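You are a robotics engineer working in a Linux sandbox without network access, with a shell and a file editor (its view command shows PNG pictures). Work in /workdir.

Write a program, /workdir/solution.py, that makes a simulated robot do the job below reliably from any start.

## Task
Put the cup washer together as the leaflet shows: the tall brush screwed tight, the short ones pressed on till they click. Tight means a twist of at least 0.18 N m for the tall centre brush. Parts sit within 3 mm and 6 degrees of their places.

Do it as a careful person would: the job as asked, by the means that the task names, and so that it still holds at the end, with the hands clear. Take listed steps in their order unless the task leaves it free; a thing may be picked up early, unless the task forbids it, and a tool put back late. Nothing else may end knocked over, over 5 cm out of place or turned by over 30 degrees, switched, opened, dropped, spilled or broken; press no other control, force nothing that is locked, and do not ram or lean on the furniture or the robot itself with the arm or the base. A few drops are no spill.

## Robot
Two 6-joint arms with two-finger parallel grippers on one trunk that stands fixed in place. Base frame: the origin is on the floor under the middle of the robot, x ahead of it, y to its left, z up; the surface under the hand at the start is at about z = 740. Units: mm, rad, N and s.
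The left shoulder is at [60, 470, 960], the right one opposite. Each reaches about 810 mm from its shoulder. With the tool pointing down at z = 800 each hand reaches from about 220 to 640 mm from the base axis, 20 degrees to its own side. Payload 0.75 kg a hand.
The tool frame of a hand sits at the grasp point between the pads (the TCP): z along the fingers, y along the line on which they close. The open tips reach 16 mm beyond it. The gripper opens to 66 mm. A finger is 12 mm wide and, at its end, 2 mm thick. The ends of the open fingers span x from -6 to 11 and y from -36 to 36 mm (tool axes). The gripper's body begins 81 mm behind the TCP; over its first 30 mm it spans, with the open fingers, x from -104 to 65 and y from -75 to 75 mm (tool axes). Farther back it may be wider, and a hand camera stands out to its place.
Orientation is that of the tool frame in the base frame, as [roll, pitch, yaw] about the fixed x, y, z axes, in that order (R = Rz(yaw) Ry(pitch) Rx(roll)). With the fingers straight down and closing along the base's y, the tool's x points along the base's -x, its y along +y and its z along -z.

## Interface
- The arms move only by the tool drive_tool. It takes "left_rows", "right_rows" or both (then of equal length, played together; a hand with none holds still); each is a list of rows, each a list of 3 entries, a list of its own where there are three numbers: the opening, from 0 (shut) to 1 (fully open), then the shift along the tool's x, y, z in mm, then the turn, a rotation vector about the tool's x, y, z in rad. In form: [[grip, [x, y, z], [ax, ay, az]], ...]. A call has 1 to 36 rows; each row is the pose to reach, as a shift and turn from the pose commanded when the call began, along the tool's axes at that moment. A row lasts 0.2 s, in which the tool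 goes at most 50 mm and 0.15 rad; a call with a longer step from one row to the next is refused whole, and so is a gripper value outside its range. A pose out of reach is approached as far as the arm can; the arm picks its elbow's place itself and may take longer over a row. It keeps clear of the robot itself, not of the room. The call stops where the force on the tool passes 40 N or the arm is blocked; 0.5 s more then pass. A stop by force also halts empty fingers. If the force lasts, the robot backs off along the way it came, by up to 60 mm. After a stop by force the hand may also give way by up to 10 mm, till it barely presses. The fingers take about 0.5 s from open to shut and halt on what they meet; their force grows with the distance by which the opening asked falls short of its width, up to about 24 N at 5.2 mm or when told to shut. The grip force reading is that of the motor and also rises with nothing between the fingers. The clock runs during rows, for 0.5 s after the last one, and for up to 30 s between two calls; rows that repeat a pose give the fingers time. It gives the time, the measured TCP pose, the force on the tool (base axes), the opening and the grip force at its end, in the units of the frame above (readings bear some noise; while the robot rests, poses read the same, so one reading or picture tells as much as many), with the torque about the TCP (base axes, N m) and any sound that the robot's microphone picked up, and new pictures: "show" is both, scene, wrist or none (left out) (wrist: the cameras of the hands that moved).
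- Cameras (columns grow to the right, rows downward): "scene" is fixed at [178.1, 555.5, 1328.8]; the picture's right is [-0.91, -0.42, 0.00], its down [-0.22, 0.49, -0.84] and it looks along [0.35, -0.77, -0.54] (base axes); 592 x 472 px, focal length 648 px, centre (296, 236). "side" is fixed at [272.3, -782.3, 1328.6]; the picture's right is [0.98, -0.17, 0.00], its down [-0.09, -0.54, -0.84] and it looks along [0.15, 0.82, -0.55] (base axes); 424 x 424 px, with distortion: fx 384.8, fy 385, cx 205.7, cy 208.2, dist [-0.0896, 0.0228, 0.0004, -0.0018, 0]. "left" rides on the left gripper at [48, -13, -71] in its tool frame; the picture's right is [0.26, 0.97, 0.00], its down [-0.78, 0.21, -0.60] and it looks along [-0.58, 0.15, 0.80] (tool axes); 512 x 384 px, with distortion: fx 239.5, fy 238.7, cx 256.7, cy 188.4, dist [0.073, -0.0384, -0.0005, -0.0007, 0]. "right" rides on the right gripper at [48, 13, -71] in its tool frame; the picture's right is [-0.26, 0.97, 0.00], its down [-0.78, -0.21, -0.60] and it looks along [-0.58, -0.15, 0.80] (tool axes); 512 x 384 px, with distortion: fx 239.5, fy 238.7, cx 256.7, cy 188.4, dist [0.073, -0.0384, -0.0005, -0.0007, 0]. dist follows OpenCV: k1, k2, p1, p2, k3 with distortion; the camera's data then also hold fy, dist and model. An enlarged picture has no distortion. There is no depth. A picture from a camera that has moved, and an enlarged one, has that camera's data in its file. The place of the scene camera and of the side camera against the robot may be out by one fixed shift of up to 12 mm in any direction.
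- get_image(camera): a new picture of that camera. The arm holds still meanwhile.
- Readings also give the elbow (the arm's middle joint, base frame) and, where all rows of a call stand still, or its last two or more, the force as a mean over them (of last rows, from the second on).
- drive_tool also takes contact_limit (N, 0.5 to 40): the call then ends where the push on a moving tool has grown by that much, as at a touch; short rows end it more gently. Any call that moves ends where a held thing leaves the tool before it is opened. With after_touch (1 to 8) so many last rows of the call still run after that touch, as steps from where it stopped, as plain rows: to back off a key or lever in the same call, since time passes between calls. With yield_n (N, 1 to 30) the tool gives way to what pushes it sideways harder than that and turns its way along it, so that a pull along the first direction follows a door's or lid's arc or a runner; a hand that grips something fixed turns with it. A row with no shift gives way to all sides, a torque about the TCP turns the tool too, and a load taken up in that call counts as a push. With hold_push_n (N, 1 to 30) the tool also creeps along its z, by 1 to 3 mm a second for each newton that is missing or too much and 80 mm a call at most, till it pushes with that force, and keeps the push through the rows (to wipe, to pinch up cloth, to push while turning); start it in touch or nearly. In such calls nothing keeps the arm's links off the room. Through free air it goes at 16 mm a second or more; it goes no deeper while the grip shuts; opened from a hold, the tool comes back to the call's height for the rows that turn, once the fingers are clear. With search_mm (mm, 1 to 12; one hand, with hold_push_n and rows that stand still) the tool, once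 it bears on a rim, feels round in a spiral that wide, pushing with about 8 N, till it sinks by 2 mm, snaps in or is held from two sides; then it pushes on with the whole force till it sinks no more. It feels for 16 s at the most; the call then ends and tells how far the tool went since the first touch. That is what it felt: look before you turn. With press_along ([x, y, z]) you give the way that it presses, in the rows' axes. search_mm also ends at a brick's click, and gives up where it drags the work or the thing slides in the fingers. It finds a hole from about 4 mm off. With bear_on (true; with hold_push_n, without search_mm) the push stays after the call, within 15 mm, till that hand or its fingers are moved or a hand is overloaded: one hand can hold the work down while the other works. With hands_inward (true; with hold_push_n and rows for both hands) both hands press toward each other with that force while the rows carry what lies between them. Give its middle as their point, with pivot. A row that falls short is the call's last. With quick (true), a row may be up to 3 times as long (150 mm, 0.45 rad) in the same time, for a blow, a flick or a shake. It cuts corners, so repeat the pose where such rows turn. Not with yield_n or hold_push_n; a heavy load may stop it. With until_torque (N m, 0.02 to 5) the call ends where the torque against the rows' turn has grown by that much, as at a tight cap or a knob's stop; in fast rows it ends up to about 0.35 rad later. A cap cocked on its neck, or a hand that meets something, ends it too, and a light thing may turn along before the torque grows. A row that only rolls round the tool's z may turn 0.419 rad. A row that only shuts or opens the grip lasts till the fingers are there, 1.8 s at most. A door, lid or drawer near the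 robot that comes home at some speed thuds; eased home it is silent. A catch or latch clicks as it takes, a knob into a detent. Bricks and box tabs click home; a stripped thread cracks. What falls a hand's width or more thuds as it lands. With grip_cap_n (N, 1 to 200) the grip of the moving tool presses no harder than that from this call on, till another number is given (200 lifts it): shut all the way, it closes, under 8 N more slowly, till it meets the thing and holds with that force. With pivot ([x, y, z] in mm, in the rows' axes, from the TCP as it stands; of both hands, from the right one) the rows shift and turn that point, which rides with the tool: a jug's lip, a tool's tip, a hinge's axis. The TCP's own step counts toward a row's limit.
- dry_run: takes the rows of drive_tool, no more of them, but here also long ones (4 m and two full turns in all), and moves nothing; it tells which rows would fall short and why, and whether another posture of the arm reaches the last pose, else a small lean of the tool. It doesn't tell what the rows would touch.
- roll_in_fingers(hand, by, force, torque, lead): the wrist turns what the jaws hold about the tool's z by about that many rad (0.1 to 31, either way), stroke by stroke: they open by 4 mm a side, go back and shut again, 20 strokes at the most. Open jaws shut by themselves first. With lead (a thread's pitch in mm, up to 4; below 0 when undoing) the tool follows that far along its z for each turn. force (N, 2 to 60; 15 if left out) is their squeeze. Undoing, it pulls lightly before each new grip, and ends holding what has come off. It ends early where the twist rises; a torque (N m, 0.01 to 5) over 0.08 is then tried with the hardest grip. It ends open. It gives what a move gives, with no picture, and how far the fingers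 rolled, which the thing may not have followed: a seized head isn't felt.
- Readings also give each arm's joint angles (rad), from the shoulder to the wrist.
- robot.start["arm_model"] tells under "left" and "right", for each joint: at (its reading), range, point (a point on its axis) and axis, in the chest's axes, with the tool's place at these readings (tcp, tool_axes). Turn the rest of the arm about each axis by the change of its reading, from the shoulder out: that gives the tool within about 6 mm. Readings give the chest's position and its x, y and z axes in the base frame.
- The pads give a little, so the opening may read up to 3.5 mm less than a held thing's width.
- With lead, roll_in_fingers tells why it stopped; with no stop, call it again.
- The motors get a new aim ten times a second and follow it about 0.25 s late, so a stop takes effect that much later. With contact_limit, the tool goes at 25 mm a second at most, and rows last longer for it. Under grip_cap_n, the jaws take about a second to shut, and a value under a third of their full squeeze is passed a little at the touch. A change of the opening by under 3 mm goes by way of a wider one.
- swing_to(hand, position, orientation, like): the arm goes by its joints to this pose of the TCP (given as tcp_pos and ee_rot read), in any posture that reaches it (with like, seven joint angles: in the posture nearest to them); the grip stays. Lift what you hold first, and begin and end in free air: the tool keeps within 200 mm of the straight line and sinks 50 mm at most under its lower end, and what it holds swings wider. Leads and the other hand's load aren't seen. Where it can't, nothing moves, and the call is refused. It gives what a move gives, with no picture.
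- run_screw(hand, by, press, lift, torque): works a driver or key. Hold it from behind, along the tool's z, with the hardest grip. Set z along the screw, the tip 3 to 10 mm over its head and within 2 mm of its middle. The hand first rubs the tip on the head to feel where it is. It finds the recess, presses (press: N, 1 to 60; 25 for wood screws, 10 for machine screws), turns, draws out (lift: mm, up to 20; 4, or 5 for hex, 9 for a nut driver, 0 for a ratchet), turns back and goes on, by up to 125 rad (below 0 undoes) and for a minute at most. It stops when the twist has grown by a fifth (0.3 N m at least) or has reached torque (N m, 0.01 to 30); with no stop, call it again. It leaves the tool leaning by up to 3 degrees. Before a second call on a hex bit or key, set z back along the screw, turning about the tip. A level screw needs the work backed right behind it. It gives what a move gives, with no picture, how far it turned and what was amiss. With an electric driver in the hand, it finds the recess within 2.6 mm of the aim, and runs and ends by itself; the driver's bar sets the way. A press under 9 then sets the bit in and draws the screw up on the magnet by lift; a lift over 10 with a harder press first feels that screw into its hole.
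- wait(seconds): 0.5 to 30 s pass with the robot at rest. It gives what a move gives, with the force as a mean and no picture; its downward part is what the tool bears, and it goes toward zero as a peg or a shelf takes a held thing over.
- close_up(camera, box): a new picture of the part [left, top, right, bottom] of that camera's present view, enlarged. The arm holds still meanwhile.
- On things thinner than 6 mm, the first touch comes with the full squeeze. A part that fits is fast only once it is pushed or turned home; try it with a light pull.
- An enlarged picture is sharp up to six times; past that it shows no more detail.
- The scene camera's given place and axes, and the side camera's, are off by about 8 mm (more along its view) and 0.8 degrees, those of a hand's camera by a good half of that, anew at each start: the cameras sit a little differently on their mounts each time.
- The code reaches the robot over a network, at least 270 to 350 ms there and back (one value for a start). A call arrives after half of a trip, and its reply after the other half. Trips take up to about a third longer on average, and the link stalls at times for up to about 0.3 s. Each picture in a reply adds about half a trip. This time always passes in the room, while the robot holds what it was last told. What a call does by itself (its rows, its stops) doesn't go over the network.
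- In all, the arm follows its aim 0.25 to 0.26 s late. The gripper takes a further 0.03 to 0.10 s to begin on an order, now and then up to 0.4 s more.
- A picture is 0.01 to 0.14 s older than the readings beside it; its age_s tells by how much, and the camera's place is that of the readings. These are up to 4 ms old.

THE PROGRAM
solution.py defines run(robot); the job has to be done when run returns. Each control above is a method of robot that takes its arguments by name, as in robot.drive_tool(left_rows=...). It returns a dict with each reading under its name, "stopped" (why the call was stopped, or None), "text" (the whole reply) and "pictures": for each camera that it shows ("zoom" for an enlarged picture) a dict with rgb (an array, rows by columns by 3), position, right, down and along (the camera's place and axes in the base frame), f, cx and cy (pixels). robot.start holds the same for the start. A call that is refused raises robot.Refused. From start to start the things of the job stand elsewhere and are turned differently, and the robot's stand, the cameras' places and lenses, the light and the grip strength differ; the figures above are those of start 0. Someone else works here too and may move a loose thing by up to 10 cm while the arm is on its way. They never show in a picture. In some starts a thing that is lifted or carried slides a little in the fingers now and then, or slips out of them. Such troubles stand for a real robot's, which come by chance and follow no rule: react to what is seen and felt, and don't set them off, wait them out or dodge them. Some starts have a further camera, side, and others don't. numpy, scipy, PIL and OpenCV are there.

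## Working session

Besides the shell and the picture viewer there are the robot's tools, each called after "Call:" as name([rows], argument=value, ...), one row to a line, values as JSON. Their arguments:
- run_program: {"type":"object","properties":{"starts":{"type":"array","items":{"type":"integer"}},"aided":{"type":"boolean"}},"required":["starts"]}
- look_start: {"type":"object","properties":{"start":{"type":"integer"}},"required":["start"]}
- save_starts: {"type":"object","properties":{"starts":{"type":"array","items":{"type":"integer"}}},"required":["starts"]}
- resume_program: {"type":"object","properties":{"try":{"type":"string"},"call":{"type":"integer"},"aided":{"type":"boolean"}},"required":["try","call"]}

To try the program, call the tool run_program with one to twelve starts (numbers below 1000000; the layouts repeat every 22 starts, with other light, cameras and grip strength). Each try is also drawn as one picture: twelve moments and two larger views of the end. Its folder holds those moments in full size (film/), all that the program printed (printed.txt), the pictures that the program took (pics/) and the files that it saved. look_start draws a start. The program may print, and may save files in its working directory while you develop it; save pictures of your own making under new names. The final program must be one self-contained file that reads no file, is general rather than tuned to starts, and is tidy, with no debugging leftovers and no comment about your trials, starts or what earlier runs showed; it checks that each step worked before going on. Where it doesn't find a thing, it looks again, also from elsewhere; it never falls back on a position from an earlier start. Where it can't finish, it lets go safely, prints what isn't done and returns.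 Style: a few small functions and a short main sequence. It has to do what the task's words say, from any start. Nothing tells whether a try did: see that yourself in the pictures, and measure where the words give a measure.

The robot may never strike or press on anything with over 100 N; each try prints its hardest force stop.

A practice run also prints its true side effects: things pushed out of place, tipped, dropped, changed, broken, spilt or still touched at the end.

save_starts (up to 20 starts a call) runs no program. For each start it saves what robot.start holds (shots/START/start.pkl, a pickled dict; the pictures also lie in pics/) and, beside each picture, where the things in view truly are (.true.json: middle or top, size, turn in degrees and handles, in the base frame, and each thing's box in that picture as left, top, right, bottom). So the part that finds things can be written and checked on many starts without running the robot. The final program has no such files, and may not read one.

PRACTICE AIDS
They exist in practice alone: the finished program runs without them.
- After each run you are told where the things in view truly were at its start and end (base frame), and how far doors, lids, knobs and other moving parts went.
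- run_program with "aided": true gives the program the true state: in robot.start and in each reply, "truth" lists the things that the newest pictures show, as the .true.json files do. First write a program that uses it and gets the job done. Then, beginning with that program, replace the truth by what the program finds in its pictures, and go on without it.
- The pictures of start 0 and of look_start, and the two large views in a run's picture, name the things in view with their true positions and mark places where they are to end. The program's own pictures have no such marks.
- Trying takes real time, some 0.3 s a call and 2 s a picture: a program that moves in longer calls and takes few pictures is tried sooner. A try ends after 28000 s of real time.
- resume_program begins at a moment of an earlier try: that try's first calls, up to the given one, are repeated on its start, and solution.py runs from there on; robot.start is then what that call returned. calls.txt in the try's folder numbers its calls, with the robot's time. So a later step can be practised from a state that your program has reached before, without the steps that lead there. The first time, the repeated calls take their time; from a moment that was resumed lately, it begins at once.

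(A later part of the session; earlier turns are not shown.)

View /workdir/end023.png

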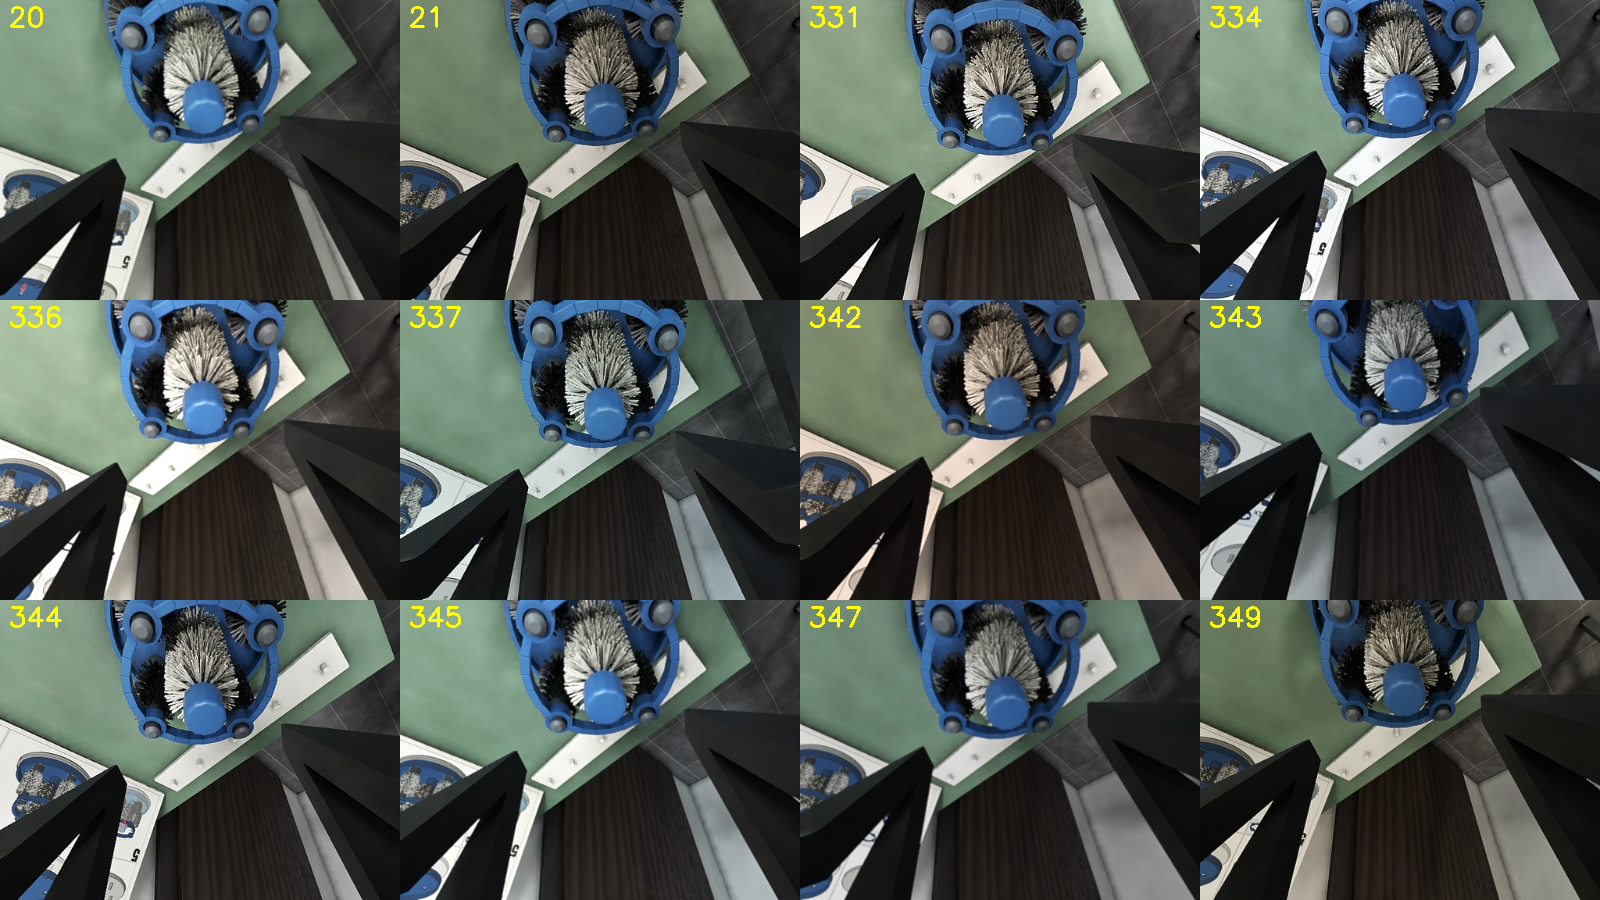

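Call:
run_program(starts=[440,442,443,445,448,449,450,451,456,458,557,561], aided=false)

```text
start 440: the program ran to its end; ended at 1635 s after 682 calls; force stops 0; side effects: none; picture: runs/024_start440/film.png
truly, at the start (base frame, mm): cup washer foot middle [535.0, -115.0, 759.0], turned -90.0 degrees; splash pan middle [382.0, -254.0, 749.0], turned -83.0 degrees; tie ring middle [358.0, -65.0, 746.0], turned -45.0 degrees; tall centre brush middle [460.0, 60.0, 821.0], turned 90.0 degrees; short side brush middle [318.0, 60.0, 806.0], turned 90.0 degrees; short side brush middle [386.0, 60.0, 806.0], turned 90.0 degrees; short side brush middle [534.0, 60.0, 806.0], turned 90.0 degrees; short side brush middle [592.0, 105.0, 798.0], turned 3.0 degrees; brush rack middle [460.0, 60.0, 750.0], turned -90.0 degrees; noodle box middle [385.0, -400.0, 757.0], turned -2.0 degrees
truly, at the end (base frame, mm): cup washer foot middle [348.0, -69.0, 759.0], turned -89.0 degrees; splash pan middle [348.0, -70.0, 765.0], turned -179.0 degrees; tie ring middle [348.0, -70.0, 862.0], turned -90.0 degrees; tall centre brush middle [348.0, -69.0, 833.0], turned 49.0 degrees; short side brush middle [402.0, -69.0, 818.0], turned 24.0 degrees; short side brush middle [348.0, -123.0, 818.0], turned 90.0 degrees; short side brush middle [294.0, -70.0, 818.0], turned 90.0 degrees; short side brush middle [347.0, -15.0, 818.0], turned -39.0 degrees; broth pack middle [365.0, -495.0, 772.0], turned -84.0 degrees; noodle box middle [385.0, -400.0, 757.0], turned -2.0 degrees; kimchi jar middle [500.0, -490.0, 770.0], turned -90.0 degrees; brown carton left bottom flap middle [360.0, -640.0, 748.0], turned to 0.0 degrees (shut 90.0, open 0.0);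 mustard tub middle [535.0, -400.0, 760.0], turned -90.0 degrees; brown carton left wall middle [450.0, -640.0, 748.0], turned to 2.0 degrees (shut 90.0, open 0.0); brown carton front bottom flap middle [356.0, -675.0, 742.0], turned to 0.0 degrees (shut 90.0, open 0.0); brown carton middle [450.0, -675.0, 742.0], turned -90.0 degrees
truly, parts that move: brown carton left bottom flap turns from 90 (shut) to 0 (open) degrees: 0 at the start, 0 to 0 on the way, 0 at the end; brown carton left wall turns from 90 (shut) to 0 (open) degrees: 2 at the start, 2 to 2 on the way, 2 at the end; brown carton front bottom flap turns from 90 (shut) to 0 (open) degrees: 0 at the start, 0 to 0 on the way, 0 at the end; brown carton left top flap turns from 90 (shut) to 0 (open) degrees: 0 at the start, 0 to 0 on the way, 0 at the end; brown carton front top flap turns from 90 (shut) to 0 (open) degrees: 0 at the start, 0 to 0 on the way, 0 at the end
Mishap: the foot is not where it should be
The cup washer is put together.

start 442: the program ran to its end; ended at 1279 s after 580 calls; force stops 0; side effects: none; picture: runs/024_start442/film.png
truly, at the start (base frame, mm): cup washer foot middle [485.0, -15.0, 759.0], turned -90.0 degrees; splash pan middle [337.0, -162.0, 749.0], turned -87.0 degrees; tie ring middle [308.0, 35.0, 746.0], turned -45.0 degrees; tall centre brush middle [410.0, 160.0, 821.0], turned 90.0 degrees; short side brush middle [223.0, 168.0, 798.0], turned 101.0 degrees; short side brush middle [335.0, 205.0, 798.0], turned -97.0 degrees; short side brush middle [504.0, 200.0, 798.0], turned -123.0 degrees; short side brush middle [559.0, 113.0, 798.0], turned -93.0 degrees; brush rack middle [410.0, 160.0, 750.0], turned -90.0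 degrees; noodle box middle [335.0, -300.0, 757.0], turned -2.0 degrees; mustard tub middle [485.0, -300.0, 760.0], turned -90.0 degrees; cup washer leaflet middle [695.0, -35.0, 873.0], turned -90.0 degrees; broth pack middle [315.0, -395.0, 772.0], turned -84.0 degrees; kimchi jar middle [450.0, -390.0, 770.0], turned -90.0 degrees
truly, at the end (base frame, mm): cup washer foot middle [355.0, 33.0, 759.0], turned -90.0 degrees; splash pan middle [354.0, 32.0, 765.0], turned -90.0 degrees; tie ring middle [355.0, 32.0, 862.0], turned 0.0 degrees; tall centre brush middle [355.0, 33.0, 833.0], turned 35.0 degrees; short side brush middle [301.0, 33.0, 818.0], turned 100.0 degrees; short side brush middle [354.0, -21.0, 818.0], turned -165.0 degrees; short side brush middle [409.0, 32.0, 818.0], turned -101.0 degrees; short side brush middle [355.0, 87.0, 818.0], turned -139.0 degrees; broth pack middle [315.0, -395.0, 772.0], turned -84.0 degrees; brown carton left bottom flap middle [310.0, -540.0, 748.0], turned to 0.0 degrees (shut 90.0, open 0.0); brown carton left wall middle [400.0, -540.0, 748.0], turned to 2.0 degrees (shut 90.0, open 0.0); kimchi jar middle [450.0, -390.0, 770.0], turned -90.0 degrees; brown carton front bottom flap middle [306.0, -575.0, 742.0], turned to 0.0 degrees (shut 90.0, open 0.0); brown carton left top flap middle [490.0, -540.0, 748.0], turned to 0.0 degrees (shut 90.0, open 0.0); noodle box middle [335.0, -300.0, 757.0], turned -2.0 degrees; brown carton front top flap middle [494.0, -575.0, 742.0], turned to 0.0 degrees (shut 90.0, open 0.0)
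truly, parts that move: brown carton left wall turns from 90 (shut) to 0 (open) degrees: 2 at the start, 2 to 2 on the way, 2 at the end; brown carton left bottom flap turns from 90 (shut) to 0 (open) degrees: 0 at the start, 0 to 0 on the way, 0 at the end; brown carton front bottom flap turns from 90 (shut) to 0 (open) degrees: 0 at the start, 0 to 0 on the way, 0 at the end; brown carton left top flap turns from 90 (shut) to 0 (open) degrees: 0 at the start, 0 to 0 on the way, 0 at the end; brown carton front top flap turns from 90 (shut) to 0 (open) degrees: 0 at the start, 0 to 0 on the way, 0 at the end
The cup washer is put together.

start 443: the program ran to its end; ended at 3161 s after 1180 calls; force stops 0; side effects: washer side on the floor; picture: runs/024_start443/film.png
truly, at the start (base frame, mm): cup washer foot middle [535.0, -115.0, 759.0], turned -90.0 degrees; splash pan middle [363.0, -245.0, 749.0], turned -79.0 degrees; tie ring middle [358.0, -65.0, 746.0], turned -45.0 degrees; tall centre brush middle [460.0, 60.0, 821.0], turned 90.0 degrees; short side brush middle [288.0, 106.0, 798.0], turned -157.0 degrees; short side brush middle [386.0, 60.0, 806.0], turned 90.0 degrees; short side brush middle [537.0, 40.0, 806.0], turned -122.0 degrees; short side brush middle [592.0, 105.0, 798.0], turned -23.0 degrees; brush rack middle [460.0, 60.0, 750.0], turned -90.0 degrees; noodle box middle [385.0, -400.0, 757.0], turned -2.0 degrees; mustard tub middle [535.0, -400.0, 760.0], turned -90.0 degrees; broth pack middle [365.0, -495.0, 772.0], turned -84.0 degrees; cup washer leaflet middle [744.0, -111.0, 873.0], turned -90.0 degrees
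truly, at the end (base frame, mm): cup washer foot middle [348.0, -65.0, 759.0], turned -89.0 degrees; splash pan middle [347.0, -66.0, 765.0], turned -89.0 degrees; tie ring middle [663.0, -414.0, 746.0], turned -177.0 degrees; tall centre brush middle [348.0, -65.0, 833.0], turned 49.0 degrees; short side brush middle [131.0, 541.0, 20.0], turned -163.0 degrees; short side brush middle [402.0, -65.0, 818.0], turned 24.0 degrees; short side brush middle [537.0, 40.0, 806.0], turned -122.0 degrees; short side brush middle [592.0, 105.0, 798.0], turned -23.0 degrees; broth pack middle [365.0, -495.0, 772.0], turned -84.0 degrees; noodle box middle [385.0, -400.0, 757.0], turned -2.0 degrees; kimchi jar middle [500.0, -490.0, 770.0], turned -90.0 degrees; brown carton left bottom flap middle [360.0, -640.0, 748.0], turned to 0.0 degrees (shut 90.0, open 0.0); mustard tub middle [535.0, -400.0, 760.0], turned -90.0 degrees; brown carton left wall middle [450.0, -640.0, 748.0], turned to 2.0 degrees (shut 90.0, open 0.0); brown carton front bottom flap middle [356.0, -675.0, 742.0], turned to 0.0 degrees (shut 90.0, open 0.0); brown carton middle [450.0, -675.0, 742.0], turned -90.0 degrees
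truly, parts that move: brown carton left bottom flap turns from 90 (shut) to 0 (open) degrees: 0 at the start, 0 to 0 on the way, 0 at the end; brown carton left wall turns from 90 (shut) to 0 (open) degrees: 2 at the start, 2 to 2 on the way, 2 at the end; brown carton front bottom flap turns from 90 (shut) to 0 (open) degrees: 0 at the start, 0 to 0 on the way, 0 at the end; brown carton left top flap turns from 90 (shut) to 0 (open) degrees: 0 at the start, 0 to 0 on the way, 0 at the end; brown carton front top flap turns from 90 (shut) to 0 (open) degrees: 0 at the start, 0 to 0 on the way, 0 at the end; brown carton back bottom flap turns from 90 (shut) to 0 (open) degrees: 0 at the start, 0 to 0 on the way, 0 at the end
Mishap: the fingers have no proper hold of the short brush
Mishap: the fingers have no proper hold of the short brush
Mishap: of the parts I find only: foot, ring, short, short
Mishap: of the parts I find only: foot, ring, short, short
Mishap: of the parts I find only: foot, ring, short, short
Mishap: of the parts I find only: foot, ring, short, short
Mishap: of the parts I find only: foot, ring, short, short
Mishap: of the parts I find only: foot, ring, short, short
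Mishap: of the parts I find only: foot, ring, short, short
Stopped: too many mishaps in one step. Not mounted: short brush, short brush, short brush, tie ring

start 445: the program ran to its end; ended at 1293 s after 574 calls; force stops 0; side effects: none; picture: runs/024_start445/film.png
truly, at the start (base frame, mm): cup washer foot middle [535.0, 35.0, 759.0], turned -90.0 degrees; splash pan middle [363.0, -96.0, 749.0], turned -77.0 degrees; tie ring middle [358.0, 85.0, 746.0], turned -45.0 degrees; tall centre brush middle [460.0, 210.0, 821.0], turned 90.0 degrees; short side brush middle [278.0, 232.0, 798.0], turned 132.0 degrees; short side brush middle [386.0, 210.0, 806.0], turned 90.0 degrees; short side brush middle [529.0, 185.0, 806.0], turned -66.0 degrees; short side brush middle [609.0, 184.0, 806.0], turned 65.0 degrees; brush rack middle [460.0, 210.0, 750.0], turned -90.0 degrees; noodle box middle [385.0, -250.0, 757.0], turned -2.0 degrees; broth pack middle [365.0, -345.0, 772.0], turned -84.0 degrees; mustard tub middle [535.0, -250.0, 760.0], turned -90.0 degrees; kimchi jar middle [500.0, -340.0, 770.0], turned -90.0 degrees; cup washer leaflet middle [745.0, 15.0, 873.0], turned -90.0 degrees
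truly, at the end (base frame, mm): cup washer foot middle [397.0, 67.0, 759.0], turned -93.0 degrees; splash pan middle [396.0, 66.0, 765.0], turned 177.0 degrees; tie ring middle [397.0, 67.0, 862.0], turned -3.0 degrees; tall centre brush middle [397.0, 67.0, 833.0], turned 43.0 degrees; short side brush middle [343.0, 70.0, 818.0], turned 128.0 degrees; short side brush middle [394.0, 13.0, 818.0], turned 19.0 degrees; short side brush middle [451.0, 64.0, 818.0], turned -3.0 degrees; short side brush middle [399.0, 121.0, 818.0], turned 61.0 degrees; brown carton left bottom flap middle [360.0, -490.0, 748.0], turned to 0.0 degrees (shut 90.0, open 0.0); brown carton front bottom flap middle [356.0, -525.0, 742.0], turned to 0.0 degrees (shut 90.0, open 0.0); broth pack middle [365.0, -345.0, 772.0], turned -84.0 degrees; brown carton left wall middle [450.0, -490.0, 748.0], turned to 2.0 degrees (shut 90.0, open 0.0); brown carton middle [450.0, -525.0, 742.0], turned -90.0 degrees; kimchi jar middle [500.0, -340.0, 770.0], turned -90.0 degrees; brown carton left top flap middle [540.0, -490.0, 748.0], turned to 0.0 degrees (shut 90.0, open 0.0); brown carton back bottom flap middle [356.0, -675.0, 751.0], turned to 0.0 degrees (shut 90.0, open 0.0)
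truly, parts that move: brown carton left bottom flap turns from 90 (shut) to 0 (open) degrees: 0 at the start, 0 to 0 on the way, 0 at the end; brown carton front bottom flap turns from 90 (shut) to 0 (open) degrees: 0 at the start, 0 to 0 on the way, 0 at the end; brown carton left wall turns from 90 (shut) to 0 (open) degrees: 2 at the start, 2 to 2 on the way, 2 at the end; brown carton left top flap turns from 90 (shut) to 0 (open) degrees: 0 at the start, 0 to 0 on the way, 0 at the end; brown carton back bottom flap turns from 90 (shut) to 0 (open) degrees: 0 at the start, 0 to 0 on the way, 0 at the end; brown carton front top flap turns from 90 (shut) to 0 (open) degrees: 0 at the start, 0 to 0 on the way, 0 at the end; brown carton back top flap turns from 90 (shut) to 0 (open) degrees: 0 at the start, 0 to 0 on the way, 0 at the end
The cup washer is put together.

start 448: the program ran to its end; ended at 2911 s after 1112 calls; force stops 0; side effects: washer side is still touched; picture: runs/024_start448/film.png
truly, at the start (base frame, mm): cup washer foot middle [541.0, -41.0, 759.0], turned -94.0 degrees; splash pan middle [366.0, -202.0, 749.0], turned -75.0 degrees; tie ring middle [358.0, -15.0, 746.0], turned -45.0 degrees; tall centre brush middle [460.0, 110.0, 821.0], turned 90.0 degrees; short side brush middle [279.0, 130.0, 798.0], turned -131.0 degrees; short side brush middle [386.0, 110.0, 806.0], turned 90.0 degrees; short side brush middle [534.0, 110.0, 806.0], turned 90.0 degrees; short side brush middle [600.0, 153.0, 798.0], turned 79.0 degrees; brush rack middle [460.0, 110.0, 750.0], turned -90.0 degrees; noodle box middle [385.0, -350.0, 757.0], turned -2.0 degrees; mustard tub middle [535.0, -350.0, 760.0], turned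 -90.0 degrees; broth pack middle [365.0, -445.0, 772.0], turned -84.0 degrees; kimchi jar middle [500.0, -440.0, 770.0], turned -90.0 degrees; cup washer leaflet middle [745.0, -85.0, 873.0], turned -90.0 degrees
truly, at the end (base frame, mm): cup washer foot middle [351.0, -13.0, 759.0], turned -95.0 degrees; splash pan middle [351.0, -14.0, 765.0], turned -95.0 degrees; tie ring middle [535.0, -226.0, 746.0], turned -87.0 degrees; tall centre brush middle [351.0, -13.0, 833.0], turned 67.0 degrees; short side brush middle [118.0, 45.0, 159.0], turned 23.0 degrees; short side brush middle [405.0, -18.0, 818.0], turned 129.0 degrees; short side brush middle [347.0, -67.0, 818.0], turned 63.0 degrees; short side brush middle [600.0, 153.0, 798.0], turned 79.0 degrees; broth pack middle [365.0, -445.0, 772.0], turned -84.0 degrees; kimchi jar middle [500.0, -440.0, 770.0], turned -90.0 degrees; brown carton left bottom flap middle [360.0, -590.0, 748.0], turned to 0.0 degrees (shut 90.0, open 0.0); noodle box middle [385.0, -350.0, 757.0], turned -2.0 degrees; brown carton left wall middle [450.0, -590.0, 748.0], turned to 2.0 degrees (shut 90.0, open 0.0); brown carton front bottom flap middle [356.0, -625.0, 742.0], turned to 0.0 degrees (shut 90.0, open 0.0); brown carton middle [450.0, -625.0, 742.0], turned -90.0 degrees; brown carton left top flap middle [540.0, -590.0, 748.0], turned to 0.0 degrees (shut 90.0, open 0.0)
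truly, parts that move: brown carton left bottom flap turns from 90 (shut) to 0 (open) degrees: 0 at the start, 0 to 0 on the way, 0 at the end; brown carton left wall turns from 90 (shut) to 0 (open) degrees: 2 at the start, 2 to 2 on the way, 2 at the end; brown carton front bottom flap turns from 90 (shut) to 0 (open) degrees: 0 at the start, 0 to 0 on the way, 0 at the end; brown carton left top flap turns from 90 (shut) to 0 (open) degrees: 0 at the start, 0 to 0 on the way, 0 at the end; brown carton back bottom flap turns from 90 (shut) to 0 (open) degrees: 0 at the start, 0 to 0 on the way, 0 at the end; brown carton front top flap turns from 90 (shut) to 0 (open) degrees: 0 at the start, 0 to 0 on the way, 0 at the end
Mishap: the short brush is not in the fingers
Mishap: stopped in row 1 (left hand): the held thing left the tool; the commanded pose is now the measured one
Mishap: of the parts I find only: foot, ring, short
Mishap: of the parts I find only: foot, ring, short
Mishap: of the parts I find only: foot, ring, short
Mishap: of the parts I find only: foot, ring, short
Mishap: of the parts I find only: foot, ring, short
Mishap: of the parts I find only: foot, ring, short
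Mishap: of the parts I find only: foot, ring, short
Stopped: too many mishaps in one step. Not mounted: short brush, short brush, tie ring

start 449: the program ran to its end; ended at 3657 s after 1374 calls; force stops 0; side effects: none; picture: runs/024_start449/film.png
truly, at the start (base frame, mm): cup washer foot middle [526.0, -33.0, 759.0], turned -92.0 degrees; splash pan middle [375.0, -140.0, 749.0], turned -78.0 degrees; tie ring middle [348.0, 40.0, 746.0], turned -1.0 degrees; tall centre brush middle [499.0, 172.0, 821.0], turned 94.0 degrees; short side brush middle [292.0, 200.0, 798.0], turned -67.0 degrees; short side brush middle [401.0, 180.0, 806.0], turned -41.0 degrees; short side brush middle [515.0, 94.0, 798.0], turned 173.0 degrees; short side brush middle [713.0, 179.0, 798.0], turned 48.0 degrees; brush rack middle [460.0, 160.0, 750.0], turned -90.0 degrees; noodle box middle [385.0, -300.0, 757.0], turned -2.0 degrees; mustard tub middle [535.0, -300.0, 760.0], turned -90.0 degrees; broth pack middle [365.0, -395.0, 772.0], turned -84.0 degrees; kimchi jar middle [500.0, -390.0, 770.0], turned -90.0 degrees; cup washer leaflet middle [729.0, -108.0, 873.0], turned -91.0 degrees
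truly, at the end (base frame, mm): cup washer foot middle [347.0, 32.0, 759.0], turned -96.0 degrees; splash pan middle [348.0, 31.0, 765.0], turned 174.0 degrees; tie ring middle [524.0, -192.0, 746.0], turned -87.0 degrees; tall centre brush middle [347.0, 32.0, 833.0], turned 48.0 degrees; short side brush middle [401.0, 27.0, 818.0], turned -27.0 degrees; short side brush middle [342.0, -22.0, 818.0], turned -89.0 degrees; short side brush middle [294.0, 37.0, 818.0], turned 167.0 degrees; short side brush middle [779.0, 143.0, 760.0], turned 45.0 degrees; broth pack middle [365.0, -395.0, 772.0], turned -84.0 degrees; brown carton left bottom flap middle [360.0, -540.0, 748.0], turned to 0.0 degrees (shut 90.0, open 0.0); brown carton left wall middle [450.0, -540.0, 748.0], turned to 2.0 degrees (shut 90.0, open 0.0); brown carton front bottom flap middle [356.0, -575.0, 742.0], turned to 0.0 degrees (shut 90.0, open 0.0); kimchi jar middle [500.0, -390.0, 770.0], turned -90.0 degrees; brown carton middle [450.0, -575.0, 742.0], turned -90.0 degrees; noodle box middle [385.0, -300.0, 757.0], turned -2.0 degrees; brown carton left top flap middle [540.0, -540.0, 748.0], turned to 0.0 degrees (shut 90.0, open 0.0)
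truly, parts that move: brown carton left bottom flap turns from 90 (shut) to 0 (open) degrees: 0 at the start, 0 to 0 on the way, 0 at the end; brown carton left wall turns from 90 (shut) to 0 (open) degrees: 2 at the start, 2 to 2 on the way, 2 at the end; brown carton front bottom flap turns from 90 (shut) to 0 (open) degrees: 0 at the start, 0 to 0 on the way, 0 at the end; brown carton left top flap turns from 90 (shut) to 0 (open) degrees: 0 at the start, 0 to 0 on the way, 0 at the end; brown carton front top flap turns from 90 (shut) to 0 (open) degrees: 0 at the start, 0 to 0 on the way, 0 at the end; brown carton back top flap turns from 90 (shut) to 0 (open) degrees: 0 at the start, 0 to 0 on the way, 0 at the end; brown carton back bottom flap turns from 90 (shut) to 0 (open) degrees: 0 at the start, 0 to 0 on the way, 0 at the end; brown carton back wall turns from 90 (shut) to 0 (open) degrees: 178 at the start, 178 to 178 on the way, 178 at the end
Mishap: the foot is not where it should be
Mishap: the fingers have no proper hold of the short brush
Mishap: of the parts I find only: foot, ring
Mishap: of the parts I find only: foot, ring
Mishap: of the parts I find only: foot, ring
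Mishap: of the parts I find only: foot, ring
Mishap: of the parts I find only: foot, ring
Mishap: of the parts I find only: foot, ring
Mishap: of the parts I find only: foot, ring
Mishap: of the parts I find only: foot, ring
Stopped: too many mishaps in one step. Not mounted: short brush, tie ring

start 450: the program ran to its end; ended at 1350 s after 595 calls; force stops 0; side effects: none; picture: runs/024_start450/film.png
truly, at the start (base frame, mm): cup washer foot middle [535.0, -115.0, 759.0], turned -90.0 degrees; splash pan middle [330.0, -273.0, 749.0], turned -1.0 degrees; tie ring middle [358.0, -65.0, 746.0], turned -45.0 degrees; tall centre brush middle [460.0, 60.0, 821.0], turned 90.0 degrees; short side brush middle [318.0, 60.0, 806.0], turned 90.0 degrees; short side brush middle [386.0, 60.0, 806.0], turned 90.0 degrees; short side brush middle [531.0, 104.0, 798.0], turned -60.0 degrees; short side brush middle [526.0, 7.0, 798.0], turned -16.0 degrees; brush rack middle [460.0, 60.0, 750.0], turned -90.0 degrees; noodle box middle [385.0, -400.0, 757.0], turned -2.0 degrees
truly, at the end (base frame, mm): cup washer foot middle [350.0, -66.0, 759.0], turned -94.0 degrees; splash pan middle [350.0, -66.0, 765.0], turned -94.0 degrees; tie ring middle [350.0, -65.0, 862.0], turned -94.0 degrees; tall centre brush middle [350.0, -66.0, 833.0], turned 42.0 degrees; short side brush middle [404.0, -70.0, 818.0], turned 19.0 degrees; short side brush middle [346.0, -120.0, 818.0], turned 86.0 degrees; short side brush middle [296.0, -63.0, 818.0], turned -42.0 degrees; short side brush middle [353.0, -12.0, 818.0], turned -39.0 degrees; broth pack middle [365.0, -495.0, 772.0], turned -84.0 degrees; noodle box middle [385.0, -400.0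, 757.0], turned -2.0 degrees; kimchi jar middle [500.0, -490.0, 770.0], turned -90.0 degrees; brown carton left bottom flap middle [360.0, -640.0, 748.0], turned to 0.0 degrees (shut 90.0, open 0.0); brown carton left wall middle [450.0, -640.0, 748.0], turned to 2.0 degrees (shut 90.0, open 0.0); mustard tub middle [535.0, -400.0, 760.0], turned -90.0 degrees; brown carton front bottom flap middle [356.0, -675.0, 742.0], turned to 0.0 degrees (shut 90.0, open 0.0); brown carton middle [450.0, -675.0, 742.0], turned -90.0 degrees
truly, parts that move: brown carton left bottom flap turns from 90 (shut) to 0 (open) degrees: 0 at the start, 0 to 0 on the way, 0 at the end; brown carton left wall turns from 90 (shut) to 0 (open) degrees: 2 at the start, 2 to 2 on the way, 2 at the end; brown carton front bottom flap turns from 90 (shut) to 0 (open) degrees: 0 at the start, 0 to 0 on the way, 0 at the end; brown carton left top flap turns from 90 (shut) to 0 (open) degrees: 0 at the start, 0 to 0 on the way, 0 at the end; brown carton front top flap turns from 90 (shut) to 0 (open) degrees: 0 at the start, 0 to 0 on the way, 0 at the end
The cup washer is put together.

start 451: the program ran to its end; ended at 4061 s after 1540 calls; force stops 0; side effects: none; picture: runs/024_start451/film.png
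truly, at the start (base frame, mm): cup washer foot middle [535.0, -115.0, 759.0], turned -90.0 degrees; splash pan middle [383.0, -250.0, 749.0], turned -77.0 degrees; tie ring middle [358.0, -65.0, 746.0], turned -45.0 degrees; tall centre brush middle [460.0, 60.0, 821.0], turned 90.0 degrees; short side brush middle [293.0, 105.0, 798.0], turned 158.0 degrees; short side brush middle [386.0, 60.0, 806.0], turned 90.0 degrees; short side brush middle [544.0, -21.0, 772.0], turned 36.0 degrees; short side brush middle [613.0, 74.0, 806.0], turned 75.0 degrees; brush rack middle [460.0, 60.0, 750.0], turned -90.0 degrees; noodle box middle [385.0, -400.0, 757.0], turned -2.0 degrees; mustard tub middle [535.0, -400.0, 760.0], turned -90.0 degrees; broth pack middle [365.0, -495.0, 772.0], turned -84.0 degrees; cup washer leaflet middle [745.0, -135.0, 873.0], turned -90.0 degrees
truly, at the end (base frame, mm): cup washer foot middle [346.0, -66.0, 759.0], turned -91.0 degrees; splash pan middle [347.0, -65.0, 765.0], turned -91.0 degrees; tie ring middle [547.0, -275.0, 746.0], turned -90.0 degrees; tall centre brush middle [346.0, -66.0, 833.0], turned 19.0 degrees; short side brush middle [345.0, -120.0, 818.0], turned 109.0 degrees; short side brush middle [400.0, -67.0, 818.0], turned 18.0 degrees; short side brush middle [700.0, -412.0, 798.0], turned 149.0 degrees; short side brush middle [613.0, 74.0, 806.0], turned 75.0 degrees; broth pack middle [365.0, -495.0, 772.0], turned -84.0 degrees; noodle box middle [385.0, -400.0, 757.0], turned -2.0 degrees; kimchi jar middle [500.0, -490.0, 770.0], turned -90.0 degrees; brown carton left bottom flap middle [360.0, -640.0, 748.0], turned to 0.0 degrees (shut 90.0, open 0.0); brown carton left wall middle [450.0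, -640.0, 748.0], turned to 2.0 degrees (shut 90.0, open 0.0); mustard tub middle [535.0, -400.0, 760.0], turned -90.0 degrees; brown carton front bottom flap middle [356.0, -675.0, 742.0], turned to 0.0 degrees (shut 90.0, open 0.0); brown carton middle [450.0, -675.0, 742.0], turned -90.0 degrees
truly, parts that move: brown carton left wall turns from 90 (shut) to 0 (open) degrees: 2 at the start, 2 to 2 on the way, 2 at the end; brown carton left top flap turns from 90 (shut) to 0 (open) degrees: 0 at the start, 0 to 0 on the way, 0 at the end; brown carton left bottom flap turns from 90 (shut) to 0 (open) degrees: 0 at the start, 0 to 0 on the way, 0 at the end; brown carton front bottom flap turns from 90 (shut) to 0 (open) degrees: 0 at the start, 0 to 0 on the way, 0 at the end; brown carton front top flap turns from 90 (shut) to 0 (open) degrees: 0 at the start, 0 to 0 on the way, 0 at the end; brown carton back bottom flap turns from 90 (shut) to 0 (open) degrees: 0 at the start, 0 to 0 on the way, 0 at the end
Mishap: the fingers have no proper hold of the short brush
Mishap: the fingers have no proper hold of the short brush
Mishap: the fingers have no proper hold of the short brush
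Mishap: the fingers have no proper hold of the short brush
Mishap: the fingers have no proper hold of the short brush
Mishap: of the parts I find only: foot, ring, short
Mishap: the fingers have no proper hold of the short brush
Mishap: of the parts I find only: foot, ring, short
Mishap: of the parts I find only: foot, ring, short
Mishap: the fingers have no proper hold of the short brush
Mishap: of the parts I find only: foot, ring, short
Stopped: too many mishaps in one step. Not mounted: short brush, short brush, tie ring

start 456: the program ran to its end; ended at 1373 s after 585 calls; force stops 0; side effects: none; picture: runs/024_start456/film.png
truly, at the start (base frame, mm): cup washer foot middle [547.0, 26.0, 759.0], turned -90.0 degrees; splash pan middle [446.0, -162.0, 749.0], turned -77.0 degrees; tie ring middle [358.0, 35.0, 746.0], turned -45.0 degrees; tall centre brush middle [460.0, 160.0, 821.0], turned 90.0 degrees; short side brush middle [288.0, 209.0, 798.0], turned 91.0 degrees; short side brush middle [386.0, 203.0, 798.0], turned 124.0 degrees; short side brush middle [534.0, 160.0, 806.0], turned 90.0 degrees; short side brush middle [605.0, 200.0, 798.0], turned 27.0 degrees; brush rack middle [460.0, 160.0, 750.0], turned -90.0 degrees; noodle box middle [385.0, -300.0, 757.0], turned -2.0 degrees
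truly, at the end (base frame, mm): cup washer foot middle [354.0, 32.0, 759.0], turned -93.0 degrees; splash pan middle [355.0, 32.0, 765.0], turned -93.0 degrees; tie ring middle [354.0, 32.0, 862.0], turned -2.0 degrees; tall centre brush middle [354.0, 32.0, 833.0], turned 43.0 degrees; short side brush middle [300.0, 35.0, 818.0], turned -69.0 degrees; short side brush middle [352.0, -22.0, 818.0], turned 76.0 degrees; short side brush middle [408.0, 30.0, 818.0], turned 109.0 degrees; short side brush middle [357.0, 86.0, 818.0], turned -20.0 degrees; broth pack middle [365.0, -395.0, 772.0], turned -84.0 degrees; brown carton left bottom flap middle [360.0, -540.0, 748.0], turned to 0.0 degrees (shut 90.0, open 0.0); brown carton left wall middle [450.0, -540.0, 748.0], turned to 2.0 degrees (shut 90.0, open 0.0); brown carton front bottom flap middle [356.0, -575.0, 742.0], turned to 0.0 degrees (shut 90.0, open 0.0); kimchi jar middle [500.0, -390.0, 770.0], turned -90.0 degrees; brown carton middle [450.0, -575.0, 742.0], turned -90.0 degrees; noodle box middle [385.0, -300.0, 757.0], turned -2.0 degrees; brown carton left top flap middle [540.0, -540.0, 748.0], turned to 0.0 degrees (shut 90.0, open 0.0)
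truly, parts that move: brown carton left bottom flap turns from 90 (shut) to 0 (open) degrees: 0 at the start, 0 to 0 on the way, 0 at the end; brown carton left wall turns from 90 (shut) to 0 (open) degrees: 2 at the start, 2 to 2 on the way, 2 at the end; brown carton front bottom flap turns from 90 (shut) to 0 (open) degrees: 0 at the start, 0 to 0 on the way, 0 at the end; brown carton left top flap turns from 90 (shut) to 0 (open) degrees: 0 at the start, 0 to 0 on the way, 0 at the end; brown carton front top flap turns from 90 (shut) to 0 (open) degrees: 0 at the start, 0 to 0 on the way, 0 at the end
The cup washer is put together.

start 458: the program ran to its end; ended at 1327 s after 582 calls; force stops 0; side effects: none; picture: runs/024_start458/film.png
truly, at the start (base frame, mm): cup washer foot middle [585.0, 35.0, 759.0], turned -90.0 degrees; splash pan middle [425.0, -90.0, 749.0], turned -78.0 degrees; tie ring middle [408.0, 85.0, 746.0], turned -45.0 degrees; tall centre brush middle [510.0, 210.0, 821.0], turned 90.0 degrees; short side brush middle [343.0, 257.0, 798.0], turned 43.0 degrees; short side brush middle [436.0, 210.0, 806.0], turned 90.0 degrees; short side brush middle [576.0, 236.0, 806.0], turned 175.0 degrees; short side brush middle [664.0, 225.0, 806.0], turned 89.0 degrees; brush rack middle [510.0, 210.0, 750.0], turned -90.0 degrees; noodle box middle [435.0, -250.0, 757.0], turned -2.0 degrees; broth pack middle [415.0, -345.0, 772.0], turned -84.0 degrees; mustard tub middle [585.0, -250.0, 760.0], turned -90.0 degrees; kimchi jar middle [550.0, -340.0, 770.0], turned -90.0 degrees
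truly, at the end (base frame, mm): cup washer foot middle [405.0, 83.0, 759.0], turned -97.0 degrees; splash pan middle [405.0, 83.0, 765.0], turned -96.0 degrees; tie ring middle [404.0, 82.0, 862.0], turned -7.0 degrees; tall centre brush middle [405.0, 83.0, 833.0], turned 38.0 degrees; short side brush middle [411.0, 136.0, 818.0], turned -9.0 degrees; short side brush middle [399.0, 29.0, 818.0], turned 16.0 degrees; short side brush middle [458.0, 76.0, 818.0], turned -170.0 degrees; short side brush middle [351.0, 89.0, 818.0], turned 60.0 degrees; brown carton left bottom flap middle [410.0, -490.0, 748.0], turned to 0.0 degrees (shut 90.0, open 0.0); brown carton front bottom flap middle [406.0, -525.0, 742.0], turned to 0.0 degrees (shut 90.0, open 0.0); broth pack middle [415.0, -345.0, 772.0], turned -84.0 degrees; brown carton left wall middle [500.0, -490.0, 748.0], turned to 2.0 degrees (shut 90.0, open 0.0); brown carton back bottom flap middle [406.0, -675.0, 751.0], turned to 0.0 degrees (shut 90.0, open 0.0); kimchi jar middle [550.0, -340.0, 770.0], turned -90.0 degrees; brown carton back wall middle [500.0, -675.0, 751.0], turned to 178.0 degrees (shut 90.0, open 0.0); brown carton left top flap middle [590.0, -490.0, 748.0], turned to 0.0 degrees (shut 90.0, open 0.0)
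truly, parts that move: brown carton left bottom flap turns from 90 (shut) to 0 (open) degrees: 0 at the start, 0 to 0 on the way, 0 at the end; brown carton front bottom flap turns from 90 (shut) to 0 (open) degrees: 0 at the start, 0 to 0 on the way, 0 at the end; brown carton left wall turns from 90 (shut) to 0 (open) degrees: 2 at the start, 2 to 2 on the way, 2 at the end; brown carton left top flap turns from 90 (shut) to 0 (open) degrees: 0 at the start, 0 to 0 on the way, 0 at the end; brown carton back wall turns from 90 (shut) to 0 (open) degrees: 178 at the start, 178 to 178 on the way, 178 at the end; brown carton back bottom flap turns from 90 (shut) to 0 (open) degrees: 0 at the start, 0 to 0 on the way, 0 at the end; brown carton front top flap turns from 90 (shut) to 0 (open) degrees: 0 at the start, 0 to 0 on the way, 0 at the end
The cup washer is put together.

start 557: the program ran to its end; ended at 1844 s after 787 calls; force stops 0; side effects: none; picture: runs/024_start557/film.png
truly, at the start (base frame, mm): cup washer foot middle [485.0, -65.0, 759.0], turned -90.0 degrees; splash pan middle [326.0, -200.0, 749.0], turned -70.0 degrees; tie ring middle [308.0, -15.0, 746.0], turned -45.0 degrees; tall centre brush middle [410.0, 110.0, 821.0], turned 90.0 degrees; short side brush middle [276.0, 136.0, 806.0], turned 27.0 degrees; short side brush middle [336.0, 110.0, 806.0], turned 90.0 degrees; short side brush middle [484.0, 127.0, 806.0], turned -21.0 degrees; short side brush middle [573.0, 26.0, 760.0], turned -165.0 degrees; brush rack middle [410.0, 110.0, 750.0], turned -90.0 degrees; noodle box middle [335.0, -350.0, 757.0], turned -2.0 degrees; mustard tub middle [485.0, -350.0, 760.0], turned -90.0 degrees;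 cup washer leaflet middle [698.0, -91.0, 873.0], turned -89.0 degrees; broth pack middle [315.0, -445.0, 772.0], turned -84.0 degrees; kimchi jar middle [450.0, -440.0, 770.0], turned -90.0 degrees
truly, at the end (base frame, mm): cup washer foot middle [301.0, -18.0, 759.0], turned -92.0 degrees; splash pan middle [302.0, -18.0, 765.0], turned -92.0 degrees; tie ring middle [301.0, -17.0, 862.0], turned -92.0 degrees; tall centre brush middle [301.0, -18.0, 833.0], turned 30.0 degrees; short side brush middle [355.0, -19.0, 818.0], turned 73.0 degrees; short side brush middle [247.0, -16.0, 818.0], turned 134.0 degrees; short side brush middle [300.0, -72.0, 818.0], turned -67.0 degrees; short side brush middle [303.0, 36.0, 818.0], turned -126.0 degrees; broth pack middle [315.0, -445.0, 772.0], turned -84.0 degrees; kimchi jar middle [450.0, -440.0, 770.0], turned -90.0 degrees; brown carton left bottom flap middle [310.0, -590.0, 748.0], turned to 0.0 degrees (shut 90.0, open 0.0); brown carton left wall middle [400.0, -590.0, 748.0], turned to 2.0 degrees (shut 90.0, open 0.0); noodle box middle [335.0, -350.0, 757.0], turned -2.0 degrees; brown carton front bottom flap middle [306.0, -625.0, 742.0], turned to 0.0 degrees (shut 90.0, open 0.0); brown carton middle [400.0, -625.0, 742.0], turned -90.0 degrees; brown carton left top flap middle [490.0, -590.0, 748.0], turned to 0.0 degrees (shut 90.0, open 0.0)
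truly, parts that move: brown carton left wall turns from 90 (shut) to 0 (open) degrees: 2 at the start, 2 to 2 on the way, 2 at the end; brown carton left bottom flap turns from 90 (shut) to 0 (open) degrees: 0 at the start, 0 to 0 on the way, 0 at the end; brown carton front bottom flap turns from 90 (shut) to 0 (open) degrees: 0 at the start, 0 to 0 on the way, 0 at the end; brown carton left top flap turns from 90 (shut) to 0 (open) degrees: 0 at the start, 0 to 0 on the way, 0 at the end; brown carton front top flap turns from 90 (shut) to 0 (open) degrees: 0 at the start, 0 to 0 on the way, 0 at the end
Mishap: the tie ring is not where it should be
The cup washer is put together.

start 561: the program ran to its end; ended at 1799 s after 751 calls; force stops 0; side effects: none; picture: runs/024_start561/film.png
truly, at the start (base frame, mm): cup washer foot middle [535.0, -115.0, 759.0], turned -90.0 degrees; splash pan middle [383.0, -250.0, 749.0], turned -77.0 degrees; tie ring middle [358.0, -65.0, 746.0], turned -45.0 degrees; tall centre brush middle [460.0, 60.0, 821.0], turned 90.0 degrees; short side brush middle [293.0, 105.0, 798.0], turned 158.0 degrees; short side brush middle [386.0, 60.0, 806.0], turned 90.0 degrees; short side brush middle [544.0, -21.0, 772.0], turned 36.0 degrees; short side brush middle [613.0, 74.0, 806.0], turned 75.0 degrees; brush rack middle [460.0, 60.0, 750.0], turned -90.0 degrees; noodle box middle [385.0, -400.0, 757.0], turned -2.0 degrees; mustard tub middle [535.0, -400.0, 760.0], turned -90.0 degrees; broth pack middle [365.0, -495.0, 772.0], turned -84.0 degrees; kimchi jar middle [500.0, -490.0, 770.0], turned -90.0 degrees; cup washer leaflet middle [745.0, -135.0, 873.0], turned -90.0 degrees
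truly, at the end (base frame, mm): cup washer foot middle [376.0, -61.0, 759.0], turned -90.0 degrees; splash pan middle [375.0, -62.0, 765.0], turned -180.0 degrees; tie ring middle [376.0, -61.0, 862.0], turned 0.0 degrees; tall centre brush middle [376.0, -61.0, 833.0], turned 49.0 degrees; short side brush middle [322.0, -61.0, 818.0], turned -17.0 degrees; short side brush middle [375.0, -115.0, 818.0], turned 79.0 degrees; short side brush middle [430.0, -62.0, 818.0], turned 128.0 degrees; short side brush middle [376.0, -7.0, 818.0], turned 33.0 degrees; broth pack middle [365.0, -495.0, 772.0], turned -84.0 degrees; noodle box middle [385.0, -400.0, 757.0], turned -2.0 degrees; kimchi jar middle [500.0, -490.0, 770.0], turned -90.0 degrees; brown carton left bottom flap middle [360.0, -640.0, 748.0], turned to 0.0 degrees (shut 90.0, open 0.0); mustard tub middle [535.0, -400.0, 760.0], turned -90.0 degrees; brown carton left wall middle [450.0, -640.0, 748.0], turned to 2.0 degrees (shut 90.0, open 0.0); brown carton front bottom flap middle [356.0, -675.0, 742.0], turned to 0.0 degrees (shut 90.0, open 0.0); brown carton middle [450.0, -675.0, 742.0], turned -90.0 degrees
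truly, parts that move: brown carton left bottom flap turns from 90 (shut) to 0 (open) degrees: 0 at the start, 0 to 0 on the way, 0 at the end; brown carton left wall turns from 90 (shut) to 0 (open) degrees: 2 at the start, 2 to 2 on the way, 2 at the end; brown carton front bottom flap turns from 90 (shut) to 0 (open) degrees: 0 at the start, 0 to 0 on the way, 0 at the end; brown carton left top flap turns from 90 (shut) to 0 (open) degrees: 0 at the start, 0 to 0 on the way, 0 at the end; brown carton front top flap turns from 90 (shut) to 0 (open) degrees: 0 at the start, 0 to 0 on the way, 0 at the end
Mishap: stopped in row 6 (right hand): the held thing left the tool; the commanded pose is now the measured one
The cup washer is put together.
```

```bash
cd /workdir
python - <<'E'
for s in (443,448,449,451):
    L=[l.split() for l in open(f'runs/024_start{s}/calls.txt')]
    sw=[int(l[0]) for l in L if l[3]=='swing_to'];print(s,sw)
    for k in sw[4::2][:3]:
        print('   ',' '.join(f"{l[0]}:{l[1]}{l[3][0]}" for l in L[k-20:k]))
E
ls runs/024_start443/pics | tail -n +100 | head -50 | tr '\n' ' '; cat runs/024_start443/pics/$(ls runs/024_start443/pics | grep json | sed -n 60p) | head -c 700
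```

```text
443 [1, 2, 4, 49, 436, 481, 544, 589, 635, 681, 728, 773, 819, 864, 911, 955, 1000, 1045, 1091, 1136]
    417:975.2d 418:977.4d 419:977.7c 420:979.8d 421:980.1c 422:982.9d 423:985.4d 424:987.3d 425:988.9d 426:989.9d 427:991.5d 428:992.5d 429:993.8d 430:996.9d 431:999.2d 432:1003.3d 433:1007.0d 434:1010.6d 435:1012.3d 436:1013.4s
    525:1272.3d 526:1274.6d 527:1275.0c 528:1276.9d 529:1277.2c 530:1280.0d 531:1282.2d 532:1283.8d 533:1285.5d 534:1286.5d 535:1287.9d 536:1289.0d 537:1290.5d 538:1293.6d 539:1295.8d 540:1299.7d 541:1303.6d 542:1307.2d 543:1308.9d 544:1310.0s
    616:1491.6c 617:1496.6d 618:1501.3d 619:1501.8c 620:1506.1d 621:1506.4c 622:1509.6d 623:1512.5d 624:1512.9c 625:1517.8d 626:1522.3d 627:1522.7c 628:1526.7d 629:1527.1c 630:1531.9d 631:1532.3c 632:1566.6d 633:1570.7d 634:1572.3d 635:1573.4s
448 [1, 2, 4, 49, 475, 520, 566, 612, 659, 704, 750, 795, 842, 886, 932, 977, 1023, 1068]
    456:1037.5d 457:1039.6d 458:1039.9c 459:1042.0d 460:1042.3c 461:1045.0d 462:1047.2d 463:1049.0d 464:1050.7d 465:1051.7d 466:1053.2d 467:1056.4d 468:1057.4d 469:1058.5d 470:1059.9d 471:1062.9d 472:1064.6d 473:1068.2d 474:1071.7d 475:1072.7s
    547:1252.7c 548:1257.8d 549:1262.4d 550:1262.8c 551:1267.0d 552:1267.3c 553:1270.6d 554:1273.4d 555:1273.7c 556:1278.6d 557:1283.1d 558:1283.5c 559:1287.5d 560:1287.8c 561:1292.7d 562:1293.0c 563:1327.2d 564:1331.2d 565:1332.9d 566:1333.9s
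    640:1525.3d 641:1525.7c 642:1529.7d 643:1530.0c 644:1533.3d 645:1536.3d 646:1536.7c 647:1540.5d 648:1544.2d 649:1547.8d 650:1548.1c 651:1552.3d 652:1552.7c 653:1555.9d 654:1558.8d 655:1559.1c 656:1593.5d 657:1597.7d 658:1599.4d 659:1600.4s
449 [1, 2, 4, 49, 191, 236, 650, 695, 740, 785, 831, 877, 924, 969, 1014, 1059, 1105, 1149, 1194, 1239, 1285, 1330]
    172:440.1c 173:443.6d 174:446.4d 175:446.8c 176:451.2d 177:454.9d 178:458.6d 179:462.3d 180:465.8d 181:467.3d 182:470.6d 183:471.0c 184:472.3d 185:473.7d 186:476.8d 187:479.4d 188:482.9d 189:486.4d 190:488.0d 191:489.1s
    631:1499.5d 632:1501.0d 633:1503.2d 634:1503.6c 635:1506.1d 636:1506.4c 637:1509.1d 638:1510.9d 639:1513.2d 640:1515.0d 641:1516.7d 642:1517.7d 643:1519.2d 644:1520.2d 645:1521.7d 646:1524.7d 647:1527.0d 648:1530.9d 649:1534.8d 650:1535.8s
    721:1717.0c 722:1722.2d 723:1726.8d 724:1727.2c 725:1731.4d 726:1731.8c 727:1735.0d 728:1737.9d 729:1738.3c 730:1743.2d 731:1747.9d 732:1748.3c 733:1752.5d 734:1752.8c 735:1757.7d 736:1758.1c 737:1792.5d 738:1796.5d 739:1798.2d 740:1799.3s
451 [1, 2, 4, 49, 488, 533, 596, 641, 747, 792, 854, 899, 962, 1008, 1055, 1100, 1162, 1207, 1254, 1298, 1343, 1388, 1451, 1496]
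    469:1089.7d 470:1092.0d 471:1092.3c 472:1094.4d 473:1094.8c 474:1097.6d 475:1099.8d 476:1101.7d 477:1103.4d 478:1104.5d 479:1106.0d 480:1107.0d 481:1108.5d 482:1111.6d 483:1113.8d 484:1117.7d 485:1121.6d 486:1125.4d 487:1127.2d 488:1128.2s
    577:1389.5d 578:1391.7d 579:1392.1c 580:1394.2d 581:1394.5c 582:1397.2d 583:1399.1d 584:1401.4d 585:1403.2d 586:1404.9d 587:1405.9d 588:1407.4d 589:1408.4d 590:1410.1d 591:1413.1d 592:1415.5d 593:1419.0d 594:1422.5d 595:1424.2d 596:1425.2s
    728:1777.5d 729:1779.0d 730:1781.2d 731:1781.6c 732:1783.7d 733:1784.1c 734:1786.8d 735:1789.3d 736:1791.1d 737:1792.8d 738:1793.9d 739:1795.3d 740:1796.4d 741:1797.7d 742:1800.8d 743:1802.8d 744:1806.3d 745:1809.5d 746:1811.2d 747:1812.3s
1049_zoom.png 1052_zoom.json 1052_zoom.png 1054_zoom.json 1054_zoom.png 1057_zoom.json 1057_zoom.png 105_zoom.json 105_zoom.png 1061_zoom.json 1061_zoom.png 1063_zoom.json 1063_zoom.png 1065_zoom.json 1065_zoom.png 1074_zoom.json 1074_zoom.png 1077_zoom.json 1077_zoom.png 1079_zoom.json 1079_zoom.png 1081_zoom.json 1081_zoom.png 1083_zoom.json 1083_zoom.png 1085_zoom.json 1085_zoom.png 1088_zoom.json 1088_zoom.png 1091_zoom.json 1091_zoom.png 1093_zoom.json 1093_zoom.png 1095_zoom.json 1095_zoom.png 1098_zoom.json 1098_zoom.png 109_zoom.json 109_zoom.png 1100_zoom.json 1100_zoom.png 1103_zoom.json 1103_zoom.png 1106_zoom.json 1106_zoom.png 1108_zoom.json 1108_zoom.png 1110_zoom.json 1110_zoom.png 1120_zoom.json {"position": [583.3, 393.6, 1005.6], "right": [0.9386, 0.3244, -0.1168], "down": [0.2522, -0.4152, 0.8741], "along": [0.2351, -0.85, -0.4715], "f": 240.6, "cx": 255.9, "cy": 187.5, "age_s": 0.041}
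```

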